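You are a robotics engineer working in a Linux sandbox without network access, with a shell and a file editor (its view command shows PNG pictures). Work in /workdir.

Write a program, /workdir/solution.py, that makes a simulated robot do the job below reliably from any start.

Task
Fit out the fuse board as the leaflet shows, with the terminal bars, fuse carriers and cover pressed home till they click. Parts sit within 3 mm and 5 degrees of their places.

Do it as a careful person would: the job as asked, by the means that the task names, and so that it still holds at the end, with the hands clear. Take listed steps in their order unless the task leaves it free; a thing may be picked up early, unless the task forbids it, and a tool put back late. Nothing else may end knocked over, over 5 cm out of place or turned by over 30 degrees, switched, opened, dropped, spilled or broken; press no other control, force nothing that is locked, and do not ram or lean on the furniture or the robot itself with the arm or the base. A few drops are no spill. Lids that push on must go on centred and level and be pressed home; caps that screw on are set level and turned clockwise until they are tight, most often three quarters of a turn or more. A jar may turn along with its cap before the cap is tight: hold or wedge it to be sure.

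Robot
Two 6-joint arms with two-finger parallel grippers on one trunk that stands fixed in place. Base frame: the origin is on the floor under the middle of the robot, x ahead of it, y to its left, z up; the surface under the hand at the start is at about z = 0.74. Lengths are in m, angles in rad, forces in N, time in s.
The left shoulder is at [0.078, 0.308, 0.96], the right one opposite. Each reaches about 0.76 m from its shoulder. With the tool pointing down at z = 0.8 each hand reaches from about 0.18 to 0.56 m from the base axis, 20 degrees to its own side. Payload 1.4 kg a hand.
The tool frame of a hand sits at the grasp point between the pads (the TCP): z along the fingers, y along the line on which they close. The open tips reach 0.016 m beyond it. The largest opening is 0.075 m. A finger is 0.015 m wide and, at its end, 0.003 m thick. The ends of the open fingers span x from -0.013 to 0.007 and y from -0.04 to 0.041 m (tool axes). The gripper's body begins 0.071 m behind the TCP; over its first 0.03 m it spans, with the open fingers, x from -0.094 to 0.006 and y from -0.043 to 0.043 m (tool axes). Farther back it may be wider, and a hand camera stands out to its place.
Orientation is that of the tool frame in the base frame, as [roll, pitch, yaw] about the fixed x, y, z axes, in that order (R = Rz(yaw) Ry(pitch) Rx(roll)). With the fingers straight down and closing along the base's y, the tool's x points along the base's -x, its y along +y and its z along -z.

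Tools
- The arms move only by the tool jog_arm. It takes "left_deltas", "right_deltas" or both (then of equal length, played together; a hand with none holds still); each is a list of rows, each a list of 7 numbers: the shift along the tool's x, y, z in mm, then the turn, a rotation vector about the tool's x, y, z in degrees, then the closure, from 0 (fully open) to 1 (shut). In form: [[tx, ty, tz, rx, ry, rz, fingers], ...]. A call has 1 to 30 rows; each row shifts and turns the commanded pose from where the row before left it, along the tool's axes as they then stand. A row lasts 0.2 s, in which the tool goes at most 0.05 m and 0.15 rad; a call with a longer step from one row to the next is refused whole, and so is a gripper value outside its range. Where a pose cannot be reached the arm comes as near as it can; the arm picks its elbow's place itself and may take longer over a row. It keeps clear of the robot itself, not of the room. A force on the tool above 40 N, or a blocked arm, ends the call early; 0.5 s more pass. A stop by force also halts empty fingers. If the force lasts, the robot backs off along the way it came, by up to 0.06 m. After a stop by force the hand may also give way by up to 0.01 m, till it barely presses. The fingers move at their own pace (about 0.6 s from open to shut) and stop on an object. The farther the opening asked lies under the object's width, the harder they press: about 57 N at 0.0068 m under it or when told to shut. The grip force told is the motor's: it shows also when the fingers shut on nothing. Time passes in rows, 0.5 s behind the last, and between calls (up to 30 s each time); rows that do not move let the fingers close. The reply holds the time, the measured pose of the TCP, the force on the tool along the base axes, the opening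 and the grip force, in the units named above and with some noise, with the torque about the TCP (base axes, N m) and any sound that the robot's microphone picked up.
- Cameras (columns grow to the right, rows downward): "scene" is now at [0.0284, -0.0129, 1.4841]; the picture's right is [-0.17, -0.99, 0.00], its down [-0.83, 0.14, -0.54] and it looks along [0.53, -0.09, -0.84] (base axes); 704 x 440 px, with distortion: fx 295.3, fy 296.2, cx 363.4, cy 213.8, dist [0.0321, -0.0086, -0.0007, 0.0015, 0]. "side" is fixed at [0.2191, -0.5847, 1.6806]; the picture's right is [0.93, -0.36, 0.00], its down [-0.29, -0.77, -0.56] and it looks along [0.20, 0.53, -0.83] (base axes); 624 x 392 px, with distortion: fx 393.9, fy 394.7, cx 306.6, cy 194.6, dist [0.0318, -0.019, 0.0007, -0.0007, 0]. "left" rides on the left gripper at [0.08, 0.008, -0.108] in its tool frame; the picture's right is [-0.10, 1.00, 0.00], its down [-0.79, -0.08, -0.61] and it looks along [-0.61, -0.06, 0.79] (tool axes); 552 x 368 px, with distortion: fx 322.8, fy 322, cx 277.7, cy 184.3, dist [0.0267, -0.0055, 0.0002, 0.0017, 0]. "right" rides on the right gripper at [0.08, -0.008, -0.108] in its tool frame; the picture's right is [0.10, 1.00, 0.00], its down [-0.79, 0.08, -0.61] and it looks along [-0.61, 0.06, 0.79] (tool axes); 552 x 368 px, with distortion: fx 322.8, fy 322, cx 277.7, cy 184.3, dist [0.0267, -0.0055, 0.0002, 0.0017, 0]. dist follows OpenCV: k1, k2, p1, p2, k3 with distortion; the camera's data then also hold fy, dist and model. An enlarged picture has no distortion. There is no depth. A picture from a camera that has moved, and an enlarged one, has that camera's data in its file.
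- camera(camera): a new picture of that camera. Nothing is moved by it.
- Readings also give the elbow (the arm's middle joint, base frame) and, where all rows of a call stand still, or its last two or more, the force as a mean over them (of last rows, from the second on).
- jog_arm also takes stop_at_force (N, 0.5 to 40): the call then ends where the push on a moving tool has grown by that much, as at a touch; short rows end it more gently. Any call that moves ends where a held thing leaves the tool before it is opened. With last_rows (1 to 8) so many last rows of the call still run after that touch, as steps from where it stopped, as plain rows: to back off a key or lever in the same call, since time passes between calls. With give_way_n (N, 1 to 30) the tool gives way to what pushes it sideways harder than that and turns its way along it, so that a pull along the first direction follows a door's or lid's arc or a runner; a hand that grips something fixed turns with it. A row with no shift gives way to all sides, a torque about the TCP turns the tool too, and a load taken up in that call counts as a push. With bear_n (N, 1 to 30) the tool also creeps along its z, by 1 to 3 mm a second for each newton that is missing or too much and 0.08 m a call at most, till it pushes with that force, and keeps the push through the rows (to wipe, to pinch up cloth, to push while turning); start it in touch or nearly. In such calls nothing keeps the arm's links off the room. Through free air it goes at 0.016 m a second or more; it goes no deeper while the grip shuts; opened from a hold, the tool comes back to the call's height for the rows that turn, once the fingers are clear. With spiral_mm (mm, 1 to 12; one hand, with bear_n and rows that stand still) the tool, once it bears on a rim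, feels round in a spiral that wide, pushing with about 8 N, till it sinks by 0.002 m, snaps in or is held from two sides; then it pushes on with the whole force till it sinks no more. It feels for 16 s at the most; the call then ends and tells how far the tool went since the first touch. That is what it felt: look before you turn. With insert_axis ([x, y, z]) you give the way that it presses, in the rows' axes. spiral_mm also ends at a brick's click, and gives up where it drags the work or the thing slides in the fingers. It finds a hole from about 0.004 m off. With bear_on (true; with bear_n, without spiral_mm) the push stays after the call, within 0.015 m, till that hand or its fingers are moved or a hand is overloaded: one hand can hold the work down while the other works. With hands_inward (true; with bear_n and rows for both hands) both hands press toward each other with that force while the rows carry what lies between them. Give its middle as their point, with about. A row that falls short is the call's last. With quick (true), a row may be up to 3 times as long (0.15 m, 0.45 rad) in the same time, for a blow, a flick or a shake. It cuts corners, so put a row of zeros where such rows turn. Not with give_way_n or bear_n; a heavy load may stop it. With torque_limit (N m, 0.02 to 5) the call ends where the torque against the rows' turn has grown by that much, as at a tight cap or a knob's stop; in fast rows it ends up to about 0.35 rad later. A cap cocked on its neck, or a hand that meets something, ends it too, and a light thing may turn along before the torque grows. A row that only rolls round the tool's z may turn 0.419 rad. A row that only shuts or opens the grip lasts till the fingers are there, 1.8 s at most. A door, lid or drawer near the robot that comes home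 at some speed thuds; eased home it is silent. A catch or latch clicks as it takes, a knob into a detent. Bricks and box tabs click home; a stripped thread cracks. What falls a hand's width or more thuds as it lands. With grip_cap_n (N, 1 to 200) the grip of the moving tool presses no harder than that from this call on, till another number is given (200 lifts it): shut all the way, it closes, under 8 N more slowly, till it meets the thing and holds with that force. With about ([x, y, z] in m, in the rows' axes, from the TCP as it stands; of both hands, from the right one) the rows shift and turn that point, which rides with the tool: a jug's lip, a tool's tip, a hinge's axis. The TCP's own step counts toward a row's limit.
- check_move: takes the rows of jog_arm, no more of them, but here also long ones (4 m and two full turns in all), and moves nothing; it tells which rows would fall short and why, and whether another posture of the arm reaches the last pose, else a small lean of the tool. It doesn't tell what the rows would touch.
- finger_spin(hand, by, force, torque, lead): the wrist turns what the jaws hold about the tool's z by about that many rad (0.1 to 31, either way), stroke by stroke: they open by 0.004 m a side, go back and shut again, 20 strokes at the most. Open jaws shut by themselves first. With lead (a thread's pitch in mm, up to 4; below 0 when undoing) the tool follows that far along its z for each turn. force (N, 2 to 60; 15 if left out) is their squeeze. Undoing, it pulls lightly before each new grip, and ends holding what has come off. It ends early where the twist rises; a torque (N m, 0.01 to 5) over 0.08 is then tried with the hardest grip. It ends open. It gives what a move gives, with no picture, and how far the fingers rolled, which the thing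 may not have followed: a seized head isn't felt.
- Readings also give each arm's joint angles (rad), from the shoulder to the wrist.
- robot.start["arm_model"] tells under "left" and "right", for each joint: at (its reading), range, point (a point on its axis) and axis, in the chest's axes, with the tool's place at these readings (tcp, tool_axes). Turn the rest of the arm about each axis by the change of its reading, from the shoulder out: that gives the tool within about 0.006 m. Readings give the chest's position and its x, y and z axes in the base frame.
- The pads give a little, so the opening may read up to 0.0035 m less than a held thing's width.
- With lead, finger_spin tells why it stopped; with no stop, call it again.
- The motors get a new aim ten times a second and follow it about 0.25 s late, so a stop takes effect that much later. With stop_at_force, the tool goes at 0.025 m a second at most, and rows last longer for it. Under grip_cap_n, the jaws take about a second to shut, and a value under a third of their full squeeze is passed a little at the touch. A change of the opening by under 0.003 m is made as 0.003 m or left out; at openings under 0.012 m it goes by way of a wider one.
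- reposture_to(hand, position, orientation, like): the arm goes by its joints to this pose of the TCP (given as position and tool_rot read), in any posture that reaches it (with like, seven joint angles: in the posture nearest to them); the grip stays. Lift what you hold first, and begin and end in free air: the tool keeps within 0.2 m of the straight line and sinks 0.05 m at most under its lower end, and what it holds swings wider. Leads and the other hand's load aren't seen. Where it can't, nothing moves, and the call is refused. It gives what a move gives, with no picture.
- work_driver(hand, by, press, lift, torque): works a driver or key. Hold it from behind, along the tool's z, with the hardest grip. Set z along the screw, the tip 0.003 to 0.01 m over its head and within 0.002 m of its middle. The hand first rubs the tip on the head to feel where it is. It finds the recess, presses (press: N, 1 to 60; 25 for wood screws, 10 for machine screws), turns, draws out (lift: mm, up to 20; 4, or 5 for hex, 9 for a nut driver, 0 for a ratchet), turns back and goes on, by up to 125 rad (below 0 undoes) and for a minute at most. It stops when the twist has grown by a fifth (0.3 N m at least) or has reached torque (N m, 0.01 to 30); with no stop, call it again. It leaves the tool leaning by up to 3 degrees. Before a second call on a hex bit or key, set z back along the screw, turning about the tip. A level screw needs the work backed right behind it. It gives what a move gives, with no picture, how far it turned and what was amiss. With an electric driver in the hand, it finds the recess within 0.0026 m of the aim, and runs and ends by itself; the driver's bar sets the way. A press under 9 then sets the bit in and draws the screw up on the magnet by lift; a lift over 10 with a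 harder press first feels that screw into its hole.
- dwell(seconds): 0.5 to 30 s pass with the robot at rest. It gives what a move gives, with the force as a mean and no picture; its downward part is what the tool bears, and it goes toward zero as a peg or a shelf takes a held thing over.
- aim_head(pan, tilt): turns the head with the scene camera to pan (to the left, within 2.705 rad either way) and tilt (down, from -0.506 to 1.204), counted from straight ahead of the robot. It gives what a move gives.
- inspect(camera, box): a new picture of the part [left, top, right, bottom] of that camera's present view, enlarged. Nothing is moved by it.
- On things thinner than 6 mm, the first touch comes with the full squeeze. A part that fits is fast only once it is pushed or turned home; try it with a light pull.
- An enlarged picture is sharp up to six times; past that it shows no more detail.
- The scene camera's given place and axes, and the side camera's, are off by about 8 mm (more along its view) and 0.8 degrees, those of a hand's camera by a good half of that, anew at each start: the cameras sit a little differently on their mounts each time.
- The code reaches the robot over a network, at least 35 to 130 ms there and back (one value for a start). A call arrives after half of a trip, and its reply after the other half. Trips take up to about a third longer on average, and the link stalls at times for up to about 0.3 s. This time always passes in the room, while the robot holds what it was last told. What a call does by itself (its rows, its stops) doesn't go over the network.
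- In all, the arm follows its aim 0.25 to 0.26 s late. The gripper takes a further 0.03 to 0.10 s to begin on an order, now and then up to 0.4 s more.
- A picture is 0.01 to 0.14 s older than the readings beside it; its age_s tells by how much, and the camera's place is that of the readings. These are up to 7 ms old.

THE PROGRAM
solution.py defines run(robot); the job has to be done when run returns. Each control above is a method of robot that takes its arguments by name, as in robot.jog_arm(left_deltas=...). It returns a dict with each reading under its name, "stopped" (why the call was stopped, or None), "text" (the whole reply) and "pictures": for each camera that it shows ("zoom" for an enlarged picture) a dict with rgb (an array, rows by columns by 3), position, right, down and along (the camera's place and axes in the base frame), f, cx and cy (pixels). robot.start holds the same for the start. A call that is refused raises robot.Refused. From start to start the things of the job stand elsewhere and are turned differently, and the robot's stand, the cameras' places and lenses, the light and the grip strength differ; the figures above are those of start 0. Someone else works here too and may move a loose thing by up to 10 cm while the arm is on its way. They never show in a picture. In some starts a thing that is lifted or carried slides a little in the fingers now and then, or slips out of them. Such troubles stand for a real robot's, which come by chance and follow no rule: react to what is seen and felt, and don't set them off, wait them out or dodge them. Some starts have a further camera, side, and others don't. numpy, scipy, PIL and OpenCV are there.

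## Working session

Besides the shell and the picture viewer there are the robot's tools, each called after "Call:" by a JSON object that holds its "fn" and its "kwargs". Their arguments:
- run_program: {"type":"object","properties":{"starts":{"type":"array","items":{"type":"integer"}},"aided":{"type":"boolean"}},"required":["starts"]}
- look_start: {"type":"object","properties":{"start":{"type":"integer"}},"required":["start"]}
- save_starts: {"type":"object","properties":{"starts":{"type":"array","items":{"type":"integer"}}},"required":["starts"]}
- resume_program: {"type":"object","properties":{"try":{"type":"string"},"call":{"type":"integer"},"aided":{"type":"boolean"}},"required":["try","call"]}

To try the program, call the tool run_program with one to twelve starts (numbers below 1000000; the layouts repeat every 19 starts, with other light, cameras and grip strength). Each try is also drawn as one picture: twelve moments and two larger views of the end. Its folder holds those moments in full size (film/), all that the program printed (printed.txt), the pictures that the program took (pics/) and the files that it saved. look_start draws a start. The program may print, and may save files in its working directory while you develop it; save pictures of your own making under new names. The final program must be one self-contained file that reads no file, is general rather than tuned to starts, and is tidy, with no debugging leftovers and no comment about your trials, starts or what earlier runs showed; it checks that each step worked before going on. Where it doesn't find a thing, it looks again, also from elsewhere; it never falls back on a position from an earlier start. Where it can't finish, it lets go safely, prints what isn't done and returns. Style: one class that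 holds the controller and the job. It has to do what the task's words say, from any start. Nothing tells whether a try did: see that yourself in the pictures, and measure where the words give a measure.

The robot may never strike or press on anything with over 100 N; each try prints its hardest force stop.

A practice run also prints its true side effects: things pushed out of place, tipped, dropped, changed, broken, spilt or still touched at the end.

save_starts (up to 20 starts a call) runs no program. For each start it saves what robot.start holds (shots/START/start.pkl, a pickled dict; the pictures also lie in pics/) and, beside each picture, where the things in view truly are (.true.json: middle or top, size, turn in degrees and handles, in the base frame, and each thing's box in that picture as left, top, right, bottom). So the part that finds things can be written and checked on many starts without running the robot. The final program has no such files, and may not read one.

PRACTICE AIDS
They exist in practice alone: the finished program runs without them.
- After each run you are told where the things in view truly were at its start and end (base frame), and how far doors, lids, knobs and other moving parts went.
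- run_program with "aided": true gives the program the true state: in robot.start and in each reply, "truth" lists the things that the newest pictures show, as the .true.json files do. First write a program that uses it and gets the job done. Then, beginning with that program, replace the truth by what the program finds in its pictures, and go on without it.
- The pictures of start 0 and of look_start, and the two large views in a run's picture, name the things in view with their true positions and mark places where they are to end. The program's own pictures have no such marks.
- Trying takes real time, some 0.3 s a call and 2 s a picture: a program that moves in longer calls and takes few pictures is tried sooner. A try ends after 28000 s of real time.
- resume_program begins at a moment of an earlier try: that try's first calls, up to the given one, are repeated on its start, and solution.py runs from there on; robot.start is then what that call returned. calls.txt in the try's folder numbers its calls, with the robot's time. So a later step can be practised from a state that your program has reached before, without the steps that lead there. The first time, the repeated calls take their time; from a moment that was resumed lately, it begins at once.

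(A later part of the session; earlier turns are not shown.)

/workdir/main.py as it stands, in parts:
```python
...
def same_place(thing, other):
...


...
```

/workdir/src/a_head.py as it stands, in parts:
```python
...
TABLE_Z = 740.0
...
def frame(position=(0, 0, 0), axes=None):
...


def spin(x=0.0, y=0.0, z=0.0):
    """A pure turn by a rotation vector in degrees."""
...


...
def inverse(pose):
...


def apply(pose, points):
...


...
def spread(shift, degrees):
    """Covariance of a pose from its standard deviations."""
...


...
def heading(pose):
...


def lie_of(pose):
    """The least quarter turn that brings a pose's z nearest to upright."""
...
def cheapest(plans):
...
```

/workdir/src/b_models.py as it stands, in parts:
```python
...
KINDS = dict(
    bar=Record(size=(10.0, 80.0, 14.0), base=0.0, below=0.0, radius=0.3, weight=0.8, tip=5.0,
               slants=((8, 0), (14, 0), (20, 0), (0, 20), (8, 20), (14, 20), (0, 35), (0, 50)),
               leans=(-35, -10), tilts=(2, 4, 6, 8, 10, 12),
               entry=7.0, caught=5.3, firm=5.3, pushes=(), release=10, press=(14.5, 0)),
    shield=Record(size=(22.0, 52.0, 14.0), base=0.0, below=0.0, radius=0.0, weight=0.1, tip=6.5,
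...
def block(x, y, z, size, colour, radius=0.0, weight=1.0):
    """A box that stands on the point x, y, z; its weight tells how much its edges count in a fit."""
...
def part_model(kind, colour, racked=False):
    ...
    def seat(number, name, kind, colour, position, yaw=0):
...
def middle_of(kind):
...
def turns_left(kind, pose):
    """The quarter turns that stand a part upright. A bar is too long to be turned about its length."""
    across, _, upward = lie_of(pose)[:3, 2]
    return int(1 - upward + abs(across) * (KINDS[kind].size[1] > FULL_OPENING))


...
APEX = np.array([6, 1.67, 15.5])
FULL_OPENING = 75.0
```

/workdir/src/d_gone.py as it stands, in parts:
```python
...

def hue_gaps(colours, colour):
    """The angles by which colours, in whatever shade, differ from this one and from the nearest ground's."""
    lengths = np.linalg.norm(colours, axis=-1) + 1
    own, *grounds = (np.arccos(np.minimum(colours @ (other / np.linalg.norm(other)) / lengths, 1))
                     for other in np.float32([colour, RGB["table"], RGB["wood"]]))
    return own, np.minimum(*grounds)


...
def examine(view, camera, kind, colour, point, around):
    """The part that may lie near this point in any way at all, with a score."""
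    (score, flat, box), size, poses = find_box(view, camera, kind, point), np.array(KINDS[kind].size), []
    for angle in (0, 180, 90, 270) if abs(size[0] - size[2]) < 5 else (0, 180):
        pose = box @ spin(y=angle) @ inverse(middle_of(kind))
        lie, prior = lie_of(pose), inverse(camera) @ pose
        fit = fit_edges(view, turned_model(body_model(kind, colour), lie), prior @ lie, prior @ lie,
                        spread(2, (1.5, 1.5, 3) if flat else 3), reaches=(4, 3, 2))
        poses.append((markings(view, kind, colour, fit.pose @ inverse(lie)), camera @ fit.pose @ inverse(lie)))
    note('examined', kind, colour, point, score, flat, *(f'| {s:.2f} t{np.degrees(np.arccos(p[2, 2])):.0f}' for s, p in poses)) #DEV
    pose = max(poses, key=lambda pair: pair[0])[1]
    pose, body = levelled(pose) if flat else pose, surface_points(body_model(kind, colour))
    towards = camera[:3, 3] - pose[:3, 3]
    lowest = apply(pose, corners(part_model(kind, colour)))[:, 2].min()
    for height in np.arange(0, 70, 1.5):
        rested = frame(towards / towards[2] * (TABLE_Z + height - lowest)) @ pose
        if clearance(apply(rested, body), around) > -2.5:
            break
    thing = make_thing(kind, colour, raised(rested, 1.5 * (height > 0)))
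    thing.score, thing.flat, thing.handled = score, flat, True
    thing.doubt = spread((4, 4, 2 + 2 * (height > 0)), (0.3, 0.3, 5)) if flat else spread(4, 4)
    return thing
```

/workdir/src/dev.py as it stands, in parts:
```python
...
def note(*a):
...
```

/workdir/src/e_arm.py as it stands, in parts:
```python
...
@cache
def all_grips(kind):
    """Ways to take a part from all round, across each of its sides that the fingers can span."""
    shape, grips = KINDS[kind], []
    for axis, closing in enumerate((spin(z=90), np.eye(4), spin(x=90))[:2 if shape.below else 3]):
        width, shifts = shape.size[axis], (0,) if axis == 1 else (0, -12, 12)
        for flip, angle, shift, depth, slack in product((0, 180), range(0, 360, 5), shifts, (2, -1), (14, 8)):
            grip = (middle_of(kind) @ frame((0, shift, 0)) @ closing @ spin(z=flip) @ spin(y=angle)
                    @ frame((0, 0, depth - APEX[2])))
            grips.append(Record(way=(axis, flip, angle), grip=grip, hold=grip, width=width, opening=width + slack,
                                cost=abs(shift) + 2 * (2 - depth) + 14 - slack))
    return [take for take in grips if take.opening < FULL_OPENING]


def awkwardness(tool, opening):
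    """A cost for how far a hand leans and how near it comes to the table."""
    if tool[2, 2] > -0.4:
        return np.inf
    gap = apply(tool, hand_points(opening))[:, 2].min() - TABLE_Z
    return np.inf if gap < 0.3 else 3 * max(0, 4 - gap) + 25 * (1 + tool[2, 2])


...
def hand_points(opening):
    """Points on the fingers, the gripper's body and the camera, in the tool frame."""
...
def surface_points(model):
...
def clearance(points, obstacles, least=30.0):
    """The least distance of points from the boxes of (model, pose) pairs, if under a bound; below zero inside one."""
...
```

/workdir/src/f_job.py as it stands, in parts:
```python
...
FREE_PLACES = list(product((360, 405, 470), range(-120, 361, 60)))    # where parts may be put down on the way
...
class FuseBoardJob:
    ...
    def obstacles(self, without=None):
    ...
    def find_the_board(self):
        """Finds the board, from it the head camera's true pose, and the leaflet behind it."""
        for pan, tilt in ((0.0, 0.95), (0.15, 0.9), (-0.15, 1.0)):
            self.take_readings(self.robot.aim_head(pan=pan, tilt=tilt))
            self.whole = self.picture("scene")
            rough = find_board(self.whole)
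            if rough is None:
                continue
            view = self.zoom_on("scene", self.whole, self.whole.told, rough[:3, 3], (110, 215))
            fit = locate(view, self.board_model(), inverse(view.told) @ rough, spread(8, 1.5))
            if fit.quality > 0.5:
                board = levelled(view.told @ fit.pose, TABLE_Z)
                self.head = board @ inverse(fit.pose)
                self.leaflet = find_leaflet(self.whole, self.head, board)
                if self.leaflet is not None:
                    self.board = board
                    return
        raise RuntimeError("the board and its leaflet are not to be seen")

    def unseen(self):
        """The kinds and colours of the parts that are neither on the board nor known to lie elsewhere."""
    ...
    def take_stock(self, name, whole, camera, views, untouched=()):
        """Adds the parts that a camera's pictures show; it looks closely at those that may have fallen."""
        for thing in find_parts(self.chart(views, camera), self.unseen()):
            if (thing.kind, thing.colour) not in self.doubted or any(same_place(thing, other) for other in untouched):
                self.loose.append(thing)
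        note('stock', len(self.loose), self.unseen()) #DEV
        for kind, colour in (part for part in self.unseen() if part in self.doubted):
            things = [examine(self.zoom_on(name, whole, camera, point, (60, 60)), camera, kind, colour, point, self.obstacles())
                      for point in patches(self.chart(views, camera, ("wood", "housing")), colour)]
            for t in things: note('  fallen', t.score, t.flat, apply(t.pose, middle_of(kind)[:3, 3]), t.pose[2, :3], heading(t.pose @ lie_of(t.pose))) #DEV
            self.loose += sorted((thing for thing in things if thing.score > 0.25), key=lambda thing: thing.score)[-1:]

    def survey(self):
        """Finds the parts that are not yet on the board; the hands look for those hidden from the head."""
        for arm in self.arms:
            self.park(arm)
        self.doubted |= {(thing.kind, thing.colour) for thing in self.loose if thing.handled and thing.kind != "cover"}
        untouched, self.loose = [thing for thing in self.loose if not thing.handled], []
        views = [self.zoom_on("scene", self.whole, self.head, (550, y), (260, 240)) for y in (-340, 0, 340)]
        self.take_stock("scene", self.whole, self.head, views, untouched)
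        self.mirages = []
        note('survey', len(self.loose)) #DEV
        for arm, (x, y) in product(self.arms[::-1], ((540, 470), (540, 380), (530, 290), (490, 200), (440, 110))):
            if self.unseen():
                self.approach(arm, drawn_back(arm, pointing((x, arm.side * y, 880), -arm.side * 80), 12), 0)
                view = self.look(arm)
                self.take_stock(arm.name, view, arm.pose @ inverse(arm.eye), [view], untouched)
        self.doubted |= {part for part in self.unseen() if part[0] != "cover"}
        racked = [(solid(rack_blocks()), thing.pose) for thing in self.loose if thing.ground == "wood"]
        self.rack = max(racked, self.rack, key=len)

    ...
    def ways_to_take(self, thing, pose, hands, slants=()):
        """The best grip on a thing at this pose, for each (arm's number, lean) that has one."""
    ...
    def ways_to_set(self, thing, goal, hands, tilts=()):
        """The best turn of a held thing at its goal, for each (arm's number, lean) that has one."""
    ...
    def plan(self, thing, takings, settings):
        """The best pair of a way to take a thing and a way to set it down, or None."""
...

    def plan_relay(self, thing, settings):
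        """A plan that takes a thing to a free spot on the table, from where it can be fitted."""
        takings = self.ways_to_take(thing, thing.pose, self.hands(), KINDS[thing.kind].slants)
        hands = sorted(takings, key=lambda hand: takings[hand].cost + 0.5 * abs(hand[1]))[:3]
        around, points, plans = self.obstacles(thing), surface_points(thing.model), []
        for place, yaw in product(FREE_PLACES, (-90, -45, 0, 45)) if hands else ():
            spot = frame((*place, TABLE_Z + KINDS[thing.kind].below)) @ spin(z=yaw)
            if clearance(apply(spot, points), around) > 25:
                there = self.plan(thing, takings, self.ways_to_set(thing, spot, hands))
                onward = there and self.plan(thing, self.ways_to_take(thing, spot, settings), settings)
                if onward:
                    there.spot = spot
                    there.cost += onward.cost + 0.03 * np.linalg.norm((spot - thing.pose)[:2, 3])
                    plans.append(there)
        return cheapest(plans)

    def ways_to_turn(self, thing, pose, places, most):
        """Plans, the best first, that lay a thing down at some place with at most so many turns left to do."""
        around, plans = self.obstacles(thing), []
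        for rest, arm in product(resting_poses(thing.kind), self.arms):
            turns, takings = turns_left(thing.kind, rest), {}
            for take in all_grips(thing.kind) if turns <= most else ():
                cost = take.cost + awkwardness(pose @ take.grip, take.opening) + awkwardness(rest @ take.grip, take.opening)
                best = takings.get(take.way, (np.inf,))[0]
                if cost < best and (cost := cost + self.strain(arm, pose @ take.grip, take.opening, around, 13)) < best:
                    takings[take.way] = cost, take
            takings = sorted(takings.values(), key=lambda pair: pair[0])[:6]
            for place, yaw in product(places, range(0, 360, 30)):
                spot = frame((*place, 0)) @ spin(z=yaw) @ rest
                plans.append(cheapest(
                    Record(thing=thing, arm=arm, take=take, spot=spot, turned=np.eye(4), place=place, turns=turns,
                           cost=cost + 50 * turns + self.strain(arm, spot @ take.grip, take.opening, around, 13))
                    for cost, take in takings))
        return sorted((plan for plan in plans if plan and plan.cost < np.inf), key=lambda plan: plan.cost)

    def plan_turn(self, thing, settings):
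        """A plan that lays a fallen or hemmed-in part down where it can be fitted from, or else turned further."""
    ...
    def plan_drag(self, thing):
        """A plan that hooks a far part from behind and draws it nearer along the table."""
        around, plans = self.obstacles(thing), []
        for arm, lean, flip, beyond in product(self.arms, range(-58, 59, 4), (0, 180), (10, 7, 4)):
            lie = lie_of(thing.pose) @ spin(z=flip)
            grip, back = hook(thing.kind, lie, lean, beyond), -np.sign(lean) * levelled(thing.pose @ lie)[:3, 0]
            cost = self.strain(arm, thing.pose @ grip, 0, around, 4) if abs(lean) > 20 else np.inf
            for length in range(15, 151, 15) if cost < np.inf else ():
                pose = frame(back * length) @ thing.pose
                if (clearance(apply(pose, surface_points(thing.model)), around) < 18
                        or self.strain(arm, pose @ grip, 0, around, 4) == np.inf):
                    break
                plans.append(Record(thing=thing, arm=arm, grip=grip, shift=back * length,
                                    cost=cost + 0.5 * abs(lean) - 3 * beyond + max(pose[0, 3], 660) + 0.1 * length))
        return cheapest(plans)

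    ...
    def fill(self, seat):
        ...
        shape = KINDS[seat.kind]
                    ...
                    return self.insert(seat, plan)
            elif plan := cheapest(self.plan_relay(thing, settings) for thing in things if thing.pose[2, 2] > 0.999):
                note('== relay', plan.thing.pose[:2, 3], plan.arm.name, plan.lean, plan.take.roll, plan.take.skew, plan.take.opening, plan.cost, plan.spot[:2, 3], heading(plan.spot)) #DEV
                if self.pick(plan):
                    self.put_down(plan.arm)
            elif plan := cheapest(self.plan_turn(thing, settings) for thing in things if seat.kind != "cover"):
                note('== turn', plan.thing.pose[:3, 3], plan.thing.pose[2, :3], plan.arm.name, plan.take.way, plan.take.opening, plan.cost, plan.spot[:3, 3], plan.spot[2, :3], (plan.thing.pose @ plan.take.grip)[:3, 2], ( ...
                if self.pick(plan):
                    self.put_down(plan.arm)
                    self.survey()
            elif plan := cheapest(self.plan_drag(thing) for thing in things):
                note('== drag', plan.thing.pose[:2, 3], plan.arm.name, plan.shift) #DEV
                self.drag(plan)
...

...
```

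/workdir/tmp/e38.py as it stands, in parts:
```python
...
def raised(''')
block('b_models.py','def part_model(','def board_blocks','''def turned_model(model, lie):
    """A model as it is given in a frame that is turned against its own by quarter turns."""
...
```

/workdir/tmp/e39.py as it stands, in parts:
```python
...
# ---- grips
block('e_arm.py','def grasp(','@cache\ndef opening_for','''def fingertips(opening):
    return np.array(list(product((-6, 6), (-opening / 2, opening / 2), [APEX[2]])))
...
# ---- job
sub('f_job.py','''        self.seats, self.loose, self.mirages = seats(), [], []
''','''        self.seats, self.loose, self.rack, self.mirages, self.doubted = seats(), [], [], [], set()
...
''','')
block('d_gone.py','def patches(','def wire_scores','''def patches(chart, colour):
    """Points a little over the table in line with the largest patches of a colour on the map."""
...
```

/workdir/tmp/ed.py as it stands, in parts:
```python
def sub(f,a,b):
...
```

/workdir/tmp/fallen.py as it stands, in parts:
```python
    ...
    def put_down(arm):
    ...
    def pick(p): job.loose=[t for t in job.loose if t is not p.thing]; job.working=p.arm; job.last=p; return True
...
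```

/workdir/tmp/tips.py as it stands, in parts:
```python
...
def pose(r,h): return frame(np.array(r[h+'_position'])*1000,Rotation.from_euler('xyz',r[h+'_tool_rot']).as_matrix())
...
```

```bash
cd /workdir; cat > tmp/e40.py <<'E'
from ed import *
sub('b_models.py','''    """The quarter turns that stand a part upright. A bar is too long to be turned about its length."""
    across, _, upward = lie_of(pose)[:3, 2]
    return int(1 - upward + abs(across) * (KINDS[kind].size[1] > FULL_OPENING))
''','''    """The quarter turns that stand a part upright. Only a carrier is tall enough to be turned about its length."""
    across, _, upward = lie_of(pose)[:3, 2]
    return int(1 - upward + abs(across) * (kind != "carrier"))
''')
block('e_arm.py','@cache\ndef all_grips','def awkwardness','''@cache
def all_grips(kind):
    """Ways to take a part from all round, across each of its sides that the fingers can span."""
    model, grips = part_model(kind, "white"), []
    for axis, closing in enumerate((spin(z=90), spin(), spin(x=90))):
        width, shifts = KINDS[kind].size[axis], (0,) if axis == 1 else (0, -12, 12)
        for flip, angle, shift, depth, slack in product((0, 180), range(0, 360, 5), shifts, (2, -1), (14, 8)):
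            grip = (middle_of(kind) @ frame((0, shift, 0)) @ closing @ spin(z=flip) @ spin(y=angle)
                    @ frame((0, 0, depth - APEX[2])))
            if width < 60 and clearance(hand_points(width + 8), [(model, inverse(grip))]) > 2.5:
                grips.append(Record(way=(axis, flip, angle), grip=grip, hold=grip, width=width, opening=width + slack,
                                    cost=abs(shift) + 2 * (2 - depth) + 14 - slack))
    return grips


''')
block('f_job.py','    def plan_relay(','    def ways_to_turn','''    def plan_relay(self, thing, settings):
        """A plan that takes a thing, lying as it does, to a free spot from where it could be fitted if upright."""
        shape, middle, lie = KINDS[thing.kind], middle_of(thing.kind), lie_of(thing.pose)
        upright, (width, _, height) = middle @ lie @ inverse(middle), shape.size @ np.abs(lie[:3, :3])
        takings = self.ways_to_take(thing, thing.pose @ upright, self.hands(), shape.slants)
        hands = sorted(takings, key=lambda hand: takings[hand].cost + 0.5 * abs(hand[1]))[:3]
        around, points, plans = self.obstacles(thing), surface_points(thing.model), []
        for place, yaw in product(FREE_PLACES, (-90, -45, 0, 45)) if hands else ():
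            spot = frame((*place, TABLE_Z + shape.below + (height - shape.size[2]) / 2)) @ spin(z=yaw)
            if clearance(apply(spot, points), around) > 25:
                there = self.plan(thing, takings, self.ways_to_set(thing, spot, hands))
                onward = there and self.plan(thing, self.ways_to_take(thing, spot, settings), settings)
                if onward:
                    there.spot, there.turned = spot @ inverse(upright), upright @ there.turned @ inverse(upright)
                    there.cost += onward.cost + 0.03 * np.linalg.norm((spot - thing.pose)[:2, 3])
                    plans.append(there)
        for take in takings.values():
            take.grip, take.hold = upright @ take.grip, upright @ take.hold
            take.width, take.opening = width, min(take.opening + width - take.width, FULL_OPENING)
        return cheapest(plans)

''')
sub('f_job.py','''        around, plans = self.obstacles(thing), []
        for arm, lean, flip, beyond in''','''        around, plans, near_enough = self.obstacles(thing), [], min(660, thing.pose[0, 3] - 60)
        for arm, lean, flip, beyond in''')
sub('f_job.py','max(pose[0, 3], 660)','max(pose[0, 3], near_enough)')
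sub('f_job.py','''            elif plan := cheapest(self.plan_relay(thing, settings) for thing in things if thing.pose[2, 2] > 0.999):
                note('== relay', plan.thing.pose[:2, 3], plan.arm.name, plan.lean, plan.take.roll, plan.take.skew, plan.take.opening, plan.cost, plan.spot[:2, 3], heading(plan.spot)) #DEV
                if self.pick(plan):
                    self.put_down(plan.arm)
            elif plan := cheapest(self.plan_turn(thing, settings) for thing in things if seat.kind != "cover"):
                note('== turn', plan.thing.pose[:3, 3], plan.thing.pose[2, :3], plan.arm.name, plan.take.way, plan.take.opening, plan.cost, plan.spot[:3, 3], plan.spot[2, :3], (plan.thing.pose @ plan.take.grip)[:3, 2], (plan.spot @ plan.take.grip)[:3, 2]) #DEV
                if self.pick(plan):
                    self.put_down(plan.arm)
                    self.survey()
            elif plan := cheapest(self.plan_drag(thing) for thing in things):
''','''                continue
            upright = [thing for thing in things if turns_left(seat.kind, thing.pose) == 0]
            far = [thing for thing in things if thing.pose[0, 3] > FAR and abs(thing.pose[2, 1]) < 0.3]
            if plan := (cheapest(self.plan_relay(thing, settings) for thing in upright)
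                        or cheapest(self.plan_turn(thing, settings) for thing in things if seat.kind != "cover")
                        or cheapest(self.plan_relay(thing, settings) for thing in far if seat.kind == "bar")):
                note('== move', plan.thing.pose[:3, 3], plan.thing.pose[2, :3], plan.arm.name, getattr(plan.take, 'way', None) or (plan.lean, plan.take.roll, plan.take.skew), plan.take.opening, plan.cost, 'to', plan.spot[:3, 3], plan.spot[2, :3], (plan.thing.pose @ plan.take.grip)[:3, 2], (plan.spot @ plan.turned @ plan.take.hold)[:3, 2]) #DEV
                if self.pick(plan):
                    self.put_down(plan.arm)
                    if plan.thing.pose[2, 2] < 0.99 or plan.spot[2, 2] < 0.99:
                        self.survey()
            elif plan := cheapest(self.plan_drag(thing) for thing in far):
''')
sub('f_job.py','''SHAKE = ''','''FAR = 560.0    # a part that lies farther ahead may be out of a plain grip's reach
SHAKE = ''')
sub('f_job.py','''            if (thing.kind, thing.colour) not in self.doubted or any(same_place(thing, other) for other in untouched):
                self.loose.append(thing)
''','''            if (thing.kind, thing.colour) not in self.doubted or any(same_place(thing, other) for other in untouched):
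                self.loose.append(thing)
            elif thing.kind == "cover":
                thing.flat, thing.doubt = False, ASKEW_DOUBT
                self.loose.append(thing)
''')
sub('f_job.py','if part in self.doubted):','if part in self.doubted and part[0] != "cover"):')
sub('f_job.py',' if thing.handled and thing.kind != "cover"}',' if thing.handled}')
sub('f_job.py','{part for part in self.unseen() if part[0] != "cover"}','set(self.unseen())')
sub('d_gone.py','if flat else spread(4, 4)','if flat else ASKEW_DOUBT')
sub('d_gone.py','''def hue_gaps(''','''ASKEW_DOUBT = spread(4, 4)    # of the pose of a part that does not lie flat


def hue_gaps(''')
E
cd tmp; python3 e40.py && cd .. && python3 build.py
export OMP_NUM_THREADS=1 OPENBLAS_NUM_THREADS=1
(timeout 560 python3 tmp/fallen.py bar 0 24 v) > tmp/p1.txt 2>&1 & (timeout 300 python3 tmp/fallen.py carrier 1 30;  timeout 250 python3 tmp/fallen.py shield 0 12) > tmp/p2.txt 2>&1; wait; cut -c1-210 tmp/p1.txt tmp/p2.txt
```

```text
0 16 1 -x  [ 658. -272.  745.] 43 [R r  32>29 -x [ 398. -120.] c112] [T r (2, 0, 120) -29>60 -y [ 366. -124.] c75] r-30 9s
1 9 1 -x  [ 686. -164.  745.] -161 [DRAG [-14.  -5.]] [R r  48>48 -x [ 353. -120.] c144] [T r (2, 180, 300) -30>59 +y [ 360. -113.] c75] r-30 10s
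2 0 1 +x  [ 669. -217.  745.] -24 [R r  40>40 +x [ 365. -115.] c106] [T r (2, 0, 300) -30>59 +y [ 366. -124.] c75] r-30 9s
3 7 1 +x  [ 658. -211.  745.] 48 [R r  28>25 +x [ 412. -120.] c97] [T r (2, 0, 300) -30>59 +y [ 366. -124.] c75] r-30 9s
4 16 1 +x  [ 658. -221.  745.] 77 [T r (2, 180, 55) 35>-54 +y [ 367. -120.] c88] r-30 2s
5 12 1 +x  [ 637. -397.  745.] 3 [R r  14>0 +x [ 365. -115.] c105] [T r (2, 0, 300) -30>59 +y [ 360. -127.] c75] l-30 8s
6 5 0 -x  [ 651. -291.  745.] 116 [T r (2, 0, 65) 25>25 -x [ 399. -124.] c115] [T l (2, 0, 50) 40>-50 +y [366. -64.] c77] l-35 8s
7 15 1 -x  [ 570. -279.  745.] 28 [T r (2, 0, 70) 20>20 -x [ 354. -124.] c110] [T r (2, 180, 300) -30>59 +y [ 364. -114.] c75] r-30 7s
8 13 0 +x  [ 533. -333.  745.] 143 [T r (2, 180, 55) 35>-54 +y [356.  54.] c106] l-35 3s
9 17 0 -x  [ 700. -245.  745.] 97 FAIL 2s
10 9 1 +x  [ 643. -100.  745.] 164 [R r  48>48 +x [ 367. -120.] c110] [T r (2, 0, 300) -30>59 +y [ 366. -124.] c75] r-30 8s
11 4 1 -z  [ 622. -367.  755.] -6 [R r  14>0 -z [ 405. -120.] c99] [T l (0, 180, 320) 40>-49 -y [ 364. -114.] c71] r-30 10s
12 2 1 -z  [ 586. -225.  755.] 160 [T r (0, 180, 315) 45>-44 -y [356. -54.] c70] [T r (0, 0, 135) -45>45 +z [360. -60.] c22] r-25 10s
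13 15 1 -z  [ 569. -306.  755.] 147 [T r (0, 180, 315) 45>-44 -y [356. -54.] c70] [T r (0, 0, 135) -45>45 +z [360. -60.] c48] r-25 9s
14 6 0 -x  [ 673. -450.  745.] 40 [R r  49>48 -x [355. -55.] c141] [T l (2, 0, 120) -29>60 -y [360. -67.] c75] l-30 7s
15 17 1 -z  [ 666. -337.  755.] -176 [R r  49>48 -z [ 360. -120.] c144] [T l (0, 180, 320) 40>-49 -y [360. 307.] c71] r-35 9s
16 9 1 -x  [ 690. -138.  745.] -176 [R r  48>48 -x [ 353. -120.] c129] [T r (2, 180, 300) -30>59 +y [ 360. -113.] c75] r-30 7s
17 14 0 -z  [ 628. -275.  755.] -173 [R r  14>0 -z [360. -60.] c100] [T r (0, 0, 320) 40>-49 +y [ 360. -127.] c71] l-30 10s
18 16 1 +x  [ 670. -234.  745.] 72 [T r (2, 180, 55) 35>-54 +y [ 367. -120.] c88] r-30 2s
19 15 1 +x  [ 604. -354.  745.] 44 [T r (2, 180, 70) 20>20 +x [ 366. -116.] c113] [T r (2, 0, 300) -30>59 +y [ 366. -124.] c75] r-30 7s
20 17 0 -z  [ 671. -248.  755.] -28 [R r  35>29 -z [360. -60.] c107] [T r (0, 0, 320) 40>-49 +y [ 360. -127.] c71] l-30 9s
21 16 1 +x  [ 698. -256.  745.] 34 [R r  44>44 +x [ 367. -120.] c125] [T r (2, 0, 300) -30>59 +y [ 366. -124.] c75] r-30 8s
22 18 1 -x  [ 609. -338.  745.] 10 [R r  14>0 -x [ 398. -120.] c108] [T l (2, 0, 50) 40>-50 +y [356. -54.] c77] r-35 8s
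23 8 0 -z  [ 663. -319.  755.] -136 [R r  28>25 -z [360. -60.] c108] [T r (0, 0, 320) 40>-49 +y [364. -66.] c71] l-30 9s
bar bad 1 of 24 moves [ 1  3 19  1] time 7.0 10.0
carrier bad 0 of 30 moves [ 8 16  6] time 3.0 8.0
shield bad 0 of 12 moves [ 2  0 10] time 6.0 8.0
```

```bash
cd /workdir; ls; wc -l src/*
```

```text
build.py
devbase.py
exp.py
kin.py
main.py
n.sh
pics
resume.py
runs
shots
show.py
solution.py
src
start0
tmp
util.py
vis.py
visdev.py
   100 src/a_head.py
   159 src/b_models.py
   270 src/c_vision.py
   121 src/d_find.py
   143 src/d_gone.py
    61 src/dev.py
   217 src/e_arm.py
   780 src/f_job.py
  1851 total
```

```bash
cd /workdir; cat src/a_head.py src/b_models.py
```

```text
"""Fits out the fuse board: terminal bars, shields, fuse carriers and cover, in the leaflet's order.

The head camera finds the board and the loose parts. The hand cameras then fit box models of
the board and the parts to their pictures, which guides each grip and each insertion and
teaches the program how far the soft arms are from their readings.
Lengths are in mm and poses are 4x4 matrices, in the base frame unless said otherwise.
"""
from collections import Counter
from contextlib import suppress
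from functools import cache
from itertools import product
from types import SimpleNamespace as Record

import cv2
import numpy as np
from scipy.optimize import least_squares
from scipy.spatial.transform import Rotation

TABLE_Z = 740.0


# ---------------------------------------------------------------- poses

def turn(vector):
    return cv2.Rodrigues(np.array(vector, float))[0]


def frame(position=(0, 0, 0), axes=None):
    pose = np.eye(4)
    pose[:3, 3] = position
    if axes is not None:
        pose[:3, :3] = axes
    return pose


def spin(x=0.0, y=0.0, z=0.0):
    """A pure turn by a rotation vector in degrees."""
    return frame(axes=turn(np.radians([x, y, z])))


QUARTER_TURNS = np.array([frame(axes=axes.round()) for axes in Rotation.create_group("O").as_matrix()])


def raised(pose, height):
    return frame((0, 0, height)) @ pose


def inverse(pose):
    return frame(-pose[:3, :3].T @ pose[:3, 3], pose[:3, :3].T)


def apply(pose, points):
    return np.asarray(points, float) @ pose[:3, :3].T + pose[:3, 3]


def step(twist):
    return frame(twist[:3], turn(twist[3:]))


def between(a, b):
    """The shift and the rotation vector that lead from pose a to pose b, in a's axes."""
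    axes = a[:3, :3].T
    return np.r_[axes @ (b[:3, 3] - a[:3, 3]), Rotation.from_matrix(axes @ b[:3, :3]).as_rotvec()]


def spread(shift, degrees):
    """Covariance of a pose from its standard deviations."""
    return np.diag(np.r_[np.broadcast_to(shift, 3), np.radians(np.broadcast_to(degrees, 3))] ** 2)


def carried(cov, pose):
    """The covariance of a frame with this pose, expressed in the frame that the pose is given in."""
    adjoint = np.kron(np.eye(2), pose[:3, :3])
    adjoint[:3, 3:] = np.cross(pose[:3, 3], pose[:3, :3].T).T
    return adjoint @ cov @ adjoint.T


def heading(pose):
    return np.degrees(np.arctan2(pose[1, 0], pose[0, 0]))


def lie_of(pose):
    """The least quarter turn that brings a pose's z nearest to upright."""
    return max(QUARTER_TURNS, key=lambda lie: pose[2, :3] @ lie[:3, 2] + 1e-3 * np.trace(lie))


def levelled(pose, height=None):
    """A pose with the same heading but lying flat, at the same or a given height."""
    lie = lie_of(pose)
    return frame((*pose[:2, 3], pose[2, 3] if height is None else height)) @ spin(z=heading(pose @ lie)) @ lie.T


def both_ways(angles):
    return (0, *(sign * angle for angle in angles for sign in (-1, 1)))


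def cheapest(plans):
    return min(filter(None, plans), key=lambda plan: plan.cost, default=None)


# ---------------------------------------------------------------- what the things look like

RGB = dict(table=(155, 160, 152), wood=(185, 145, 85), housing=(75, 58, 52), frame=(45, 30, 25),
           cream=(225, 220, 185), paper=(240, 238, 215), brass=(205, 160, 55), brown=(75, 45, 35),
           green=(40, 130, 50), red=(190, 35, 30), white=(235, 235, 225), blue=(40, 60, 170),
           yellow=(225, 190, 30), clear=(125, 138, 132), steel=(170, 165, 160))
WAY_COLOURS = ("green", "red", "white", "blue", "red", "yellow", "white", "blue")

# The board's frame: x to the right, y away from the robot, z up from the table.
WAYS_X, WAYS_Y, WAY_PITCH, WAYS_TOP = -30.0, -12.6, 28.0, 45.9
CLIPS_X, CLIPS_Y, CLIPS_TOP = (-90.0, 30.0), 52.3, 45.5
HOUSING_TOP, POCKET_FLOOR = 35.5, 41.0

# A part's frame stands under the middle of its body, and the fingers close along its x.
# size: the body (the cover's handle), which begins at the height `base`; below: how far it
# reaches under its frame; weight: in N; tip: the fingertips' height in a grip; slants: by how
# much the closing fingers may have to tip and turn it; leans, tilts: how the hand may lean and
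# the part be tilted while it is fitted; entry: the height over its seat at which it clears all
# rims; caught: the height under which it has surely entered; firm: that under which it may be
# let go; pushes: in N, while it is held; release: how far the fingers open beside it in its
# seat; press: the height and the opening at which the fingertips press it home.
KINDS = dict(
    bar=Record(size=(10.0, 80.0, 14.0), base=0.0, below=0.0, radius=0.3, weight=0.8, tip=5.0,
               slants=((8, 0), (14, 0), (20, 0), (0, 20), (8, 20), (14, 20), (0, 35), (0, 50)),
               leans=(-35, -10), tilts=(2, 4, 6, 8, 10, 12),
               entry=7.0, caught=5.3, firm=5.3, pushes=(), release=10, press=(14.5, 0)),
    shield=Record(size=(22.0, 52.0, 14.0), base=0.0, below=0.0, radius=0.0, weight=0.1, tip=6.5,
                  slants=((0, 15), (0, 30)), leans=(-35, 40), tilts=(),
                  entry=7.0, caught=5.3, firm=5.3, pushes=(), release=3, press=(14, 0)),
    carrier=Record(size=(20.0, 46.0, 20.0), base=0.0, below=18.0, radius=1.5, weight=0.2, tip=6.0,
                   slants=(), leans=(-35, 52), tilts=(),
                   entry=18.0, caught=14.0, firm=10.0, pushes=(11, 15, 19, 23), release=6, press=(20, 9)),
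    cover=Record(size=(60.5, 9.5, 16.5), base=45.0, below=0.0, radius=1.0, weight=0.6, tip=48.0,
                 slants=(), leans=(-30, 30), tilts=(),
                 entry=41.5, caught=8.0, firm=7.0, pushes=(9, 14, 19), release=6, press=(45, 75)))
COVER_SIZE = (237.0, 68.0, 45.0)
SCREWS_Y, BLADES_Y = range(-33, 34, 11), (-14, 14)
RACK_TOP = 26.0
LEAFLET_SLOPE = 58.3


def block(x, y, z, size, colour, radius=0.0, weight=1.0):
    """A box that stands on the point x, y, z; its weight tells how much its edges count in a fit."""
    span = [(x - size[0] / 2, x + size[0] / 2), (y - size[1] / 2, y + size[1] / 2), (z, z + size[2])]
    return span, RGB[colour], radius, weight


def solid(blocks, grooves=()):
    """A model made of boxes; grooves are points on dark lines that run along its x."""
    span, colour, radius, weight = (np.array(column, float) for column in zip(*blocks))
    return Record(span=span, colour=colour, radius=radius, weight=weight, grooves=np.reshape(grooves, (-1, 3)))


def corners(model):
    return np.concatenate([model.span[:, (0, 1, 2), sides] for sides in product((0, 1), repeat=3)])


def turned_model(model, lie):
    """A model as it is given in a frame that is turned against its own by quarter turns."""
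    span = np.sort(np.einsum("ji,njk->nik", lie[:3, :3], model.span), 2)
    return Record(**{**vars(model), "span": span, "grooves": model.grooves if lie[2, 2] > 0 else model.grooves[:0]})


def body_model(kind, colour):
    shape = KINDS[kind]
    return solid([block(0, 0, shape.base, shape.size, colour, shape.radius)])


def rack_blocks():
    """The stretch of the rack that a carrier stands in, in the carrier's frame."""
    return [block(0, 0, -RACK_TOP, (64, 53, RACK_TOP - 0.2), "wood", weight=0),
            block(0, 0, -RACK_TOP, (64, 66, 8), "wood", weight=0),
            *(block(0, y, -0.2, (64, 4.5, 0.1), "housing", weight=0) for y in BLADES_Y)]


def part_model(kind, colour, racked=False):
    shape, grooves = KINDS[kind], []
    blocks = [block(0, 0, shape.base, shape.size, colour, shape.radius)]
    if kind == "bar":
        blocks += [block(0, y, shape.size[2], (5.3, 5.3, 1), "steel", weight=0) for y in SCREWS_Y]
        grooves = list(product((-1.5, 0, 1.5), SCREWS_Y, [shape.size[2] + 1.1]))
    if kind == "carrier":
        blocks += [block(0, y, -shape.below, (6, 2, shape.below), "brass") for y in BLADES_Y]
    if kind == "cover":
        blocks.append(block(0, 0, 0, COVER_SIZE, "clear", weight=0))
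    return solid(blocks + rack_blocks() * racked, grooves)


def board_blocks():
    top = HOUSING_TOP
    blocks = [block(0, 0, 0, (360.7, 170.1, 11.3), "wood"),
              block(0, 0, 8, (318.6, 142.7, top - 8), "housing", 2),
              block(WAYS_X, -57.7, top, (224, 18.2, 0.1), "paper"),
              block(128, -54.7, top, (42.3, 10.2, 0.1), "paper"),
              block(128, -9.8, top - 3, (39.9, 60.1, 15.2), "cream", 2),
              block(128, -16, top + 12, (18, 12, 10), "red", 1, 0),
              block(WAYS_X, WAYS_Y, top, (229.2, 59.4, WAYS_TOP - top), "frame", weight=0.3)]
    for x in CLIPS_X:
        blocks.append(block(x, CLIPS_Y, top, (83.4, 11, 2.9), "cream"))
        for end in (-1, 1):
            blocks.append(block(x + end * 43.1, CLIPS_Y, top, (2.8, 19, CLIPS_TOP - top), "cream"))
            blocks += [block(x + end * 34.8, CLIPS_Y + side * 8.1, top, (13.8, 2.8, CLIPS_TOP - top), "cream")
                       for side in (-1, 1)]
    return blocks


def leaflet_blocks():
    """The leaflet lying flat, from the middle of its lower edge, with its largest patches of print."""
    patches = ((100, 44, 146, 68), (-103, 49, 125, 50), (-154, 227, 80, 32), (-60, 122, 300, 36), (115, 207, 170, 42))
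    return [block(0, 150.5, -3, (423, 301, 3), "paper"),
            *(block(x, y, 0, (width, height, 0.1), "housing" if n < 3 else "table", weight=float(n == 0))
              for n, (x, y, width, height) in enumerate(patches))]


def seats():
    """The parts' places on the board, in the leaflet's order and with the numbers of its steps."""
    def seat(number, name, kind, colour, position, yaw=0):
        return Record(step=number, name=name, kind=kind, colour=colour, pose=frame(position) @ spin(z=yaw),
                      filled=False, done=False, pushed=0)
    ways = [(n, colour, WAYS_X + WAY_PITCH * (n - 3.5)) for n, colour in enumerate(WAY_COLOURS)]
    return ([seat(2, f"terminal bar {n + 1}", "bar", "brass", (x, CLIPS_Y, HOUSING_TOP + 2.9), 90)
             for n, x in enumerate(CLIPS_X)]
            + [seat(3 + n // 4, f"{colour} shield of way {n + 1}", "shield", colour, (x, WAYS_Y, POCKET_FLOOR))
               for n, colour, x in ways]
            + [seat(5 + n // 4, f"{colour} carrier of way {n + 1}", "carrier", colour, (x, WAYS_Y, POCKET_FLOOR + 14))
               for n, colour, x in ways]
            + [seat(7, "cover", "cover", "brown", (WAYS_X, WAYS_Y, HOUSING_TOP))])


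def top_of(kind):
    return KINDS[kind].base + KINDS[kind].size[2]


def middle_of(kind):
    return frame((0, 0, top_of(kind) - KINDS[kind].size[2] / 2))


def resting_poses(kind):
    """The six ways in which a part can lie on the table, with its middle over the origin."""
    turns = spin(), spin(x=90), spin(x=-90), spin(y=90), spin(y=-90), spin(y=180)
    poses = [turned @ inverse(middle_of(kind)) for turned in turns]
    return [raised(pose, TABLE_Z - apply(pose, corners(part_model(kind, "white")))[:, 2].min()) for pose in poses]


def turns_left(kind, pose):
    """The quarter turns that stand a part upright. Only a carrier is tall enough to be turned about its length."""
    across, _, upward = lie_of(pose)[:3, 2]
    return int(1 - upward + abs(across) * (kind != "carrier"))


# The hand in its tool frame. A finger is two convex pieces, with y counted from its pad.
FINGER = (np.array([(6, 0, 15.5), (6, 3, 15.5), (-6, 0, 15.5), (-6, 3, 15.5),
                    (6, 0, -12), (6, 8, -12), (-33, 0, -12)]),
          np.array([(6, 0, -12), (6, 8, -12), (-33, 0, -12),
                    (9, 25, -58), (9, 25, -75), (-80, -1, -60), (6, 0, -75)]))
APEX = np.array([6, 1.67, 15.5])
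FULL_OPENING = 75.0
```

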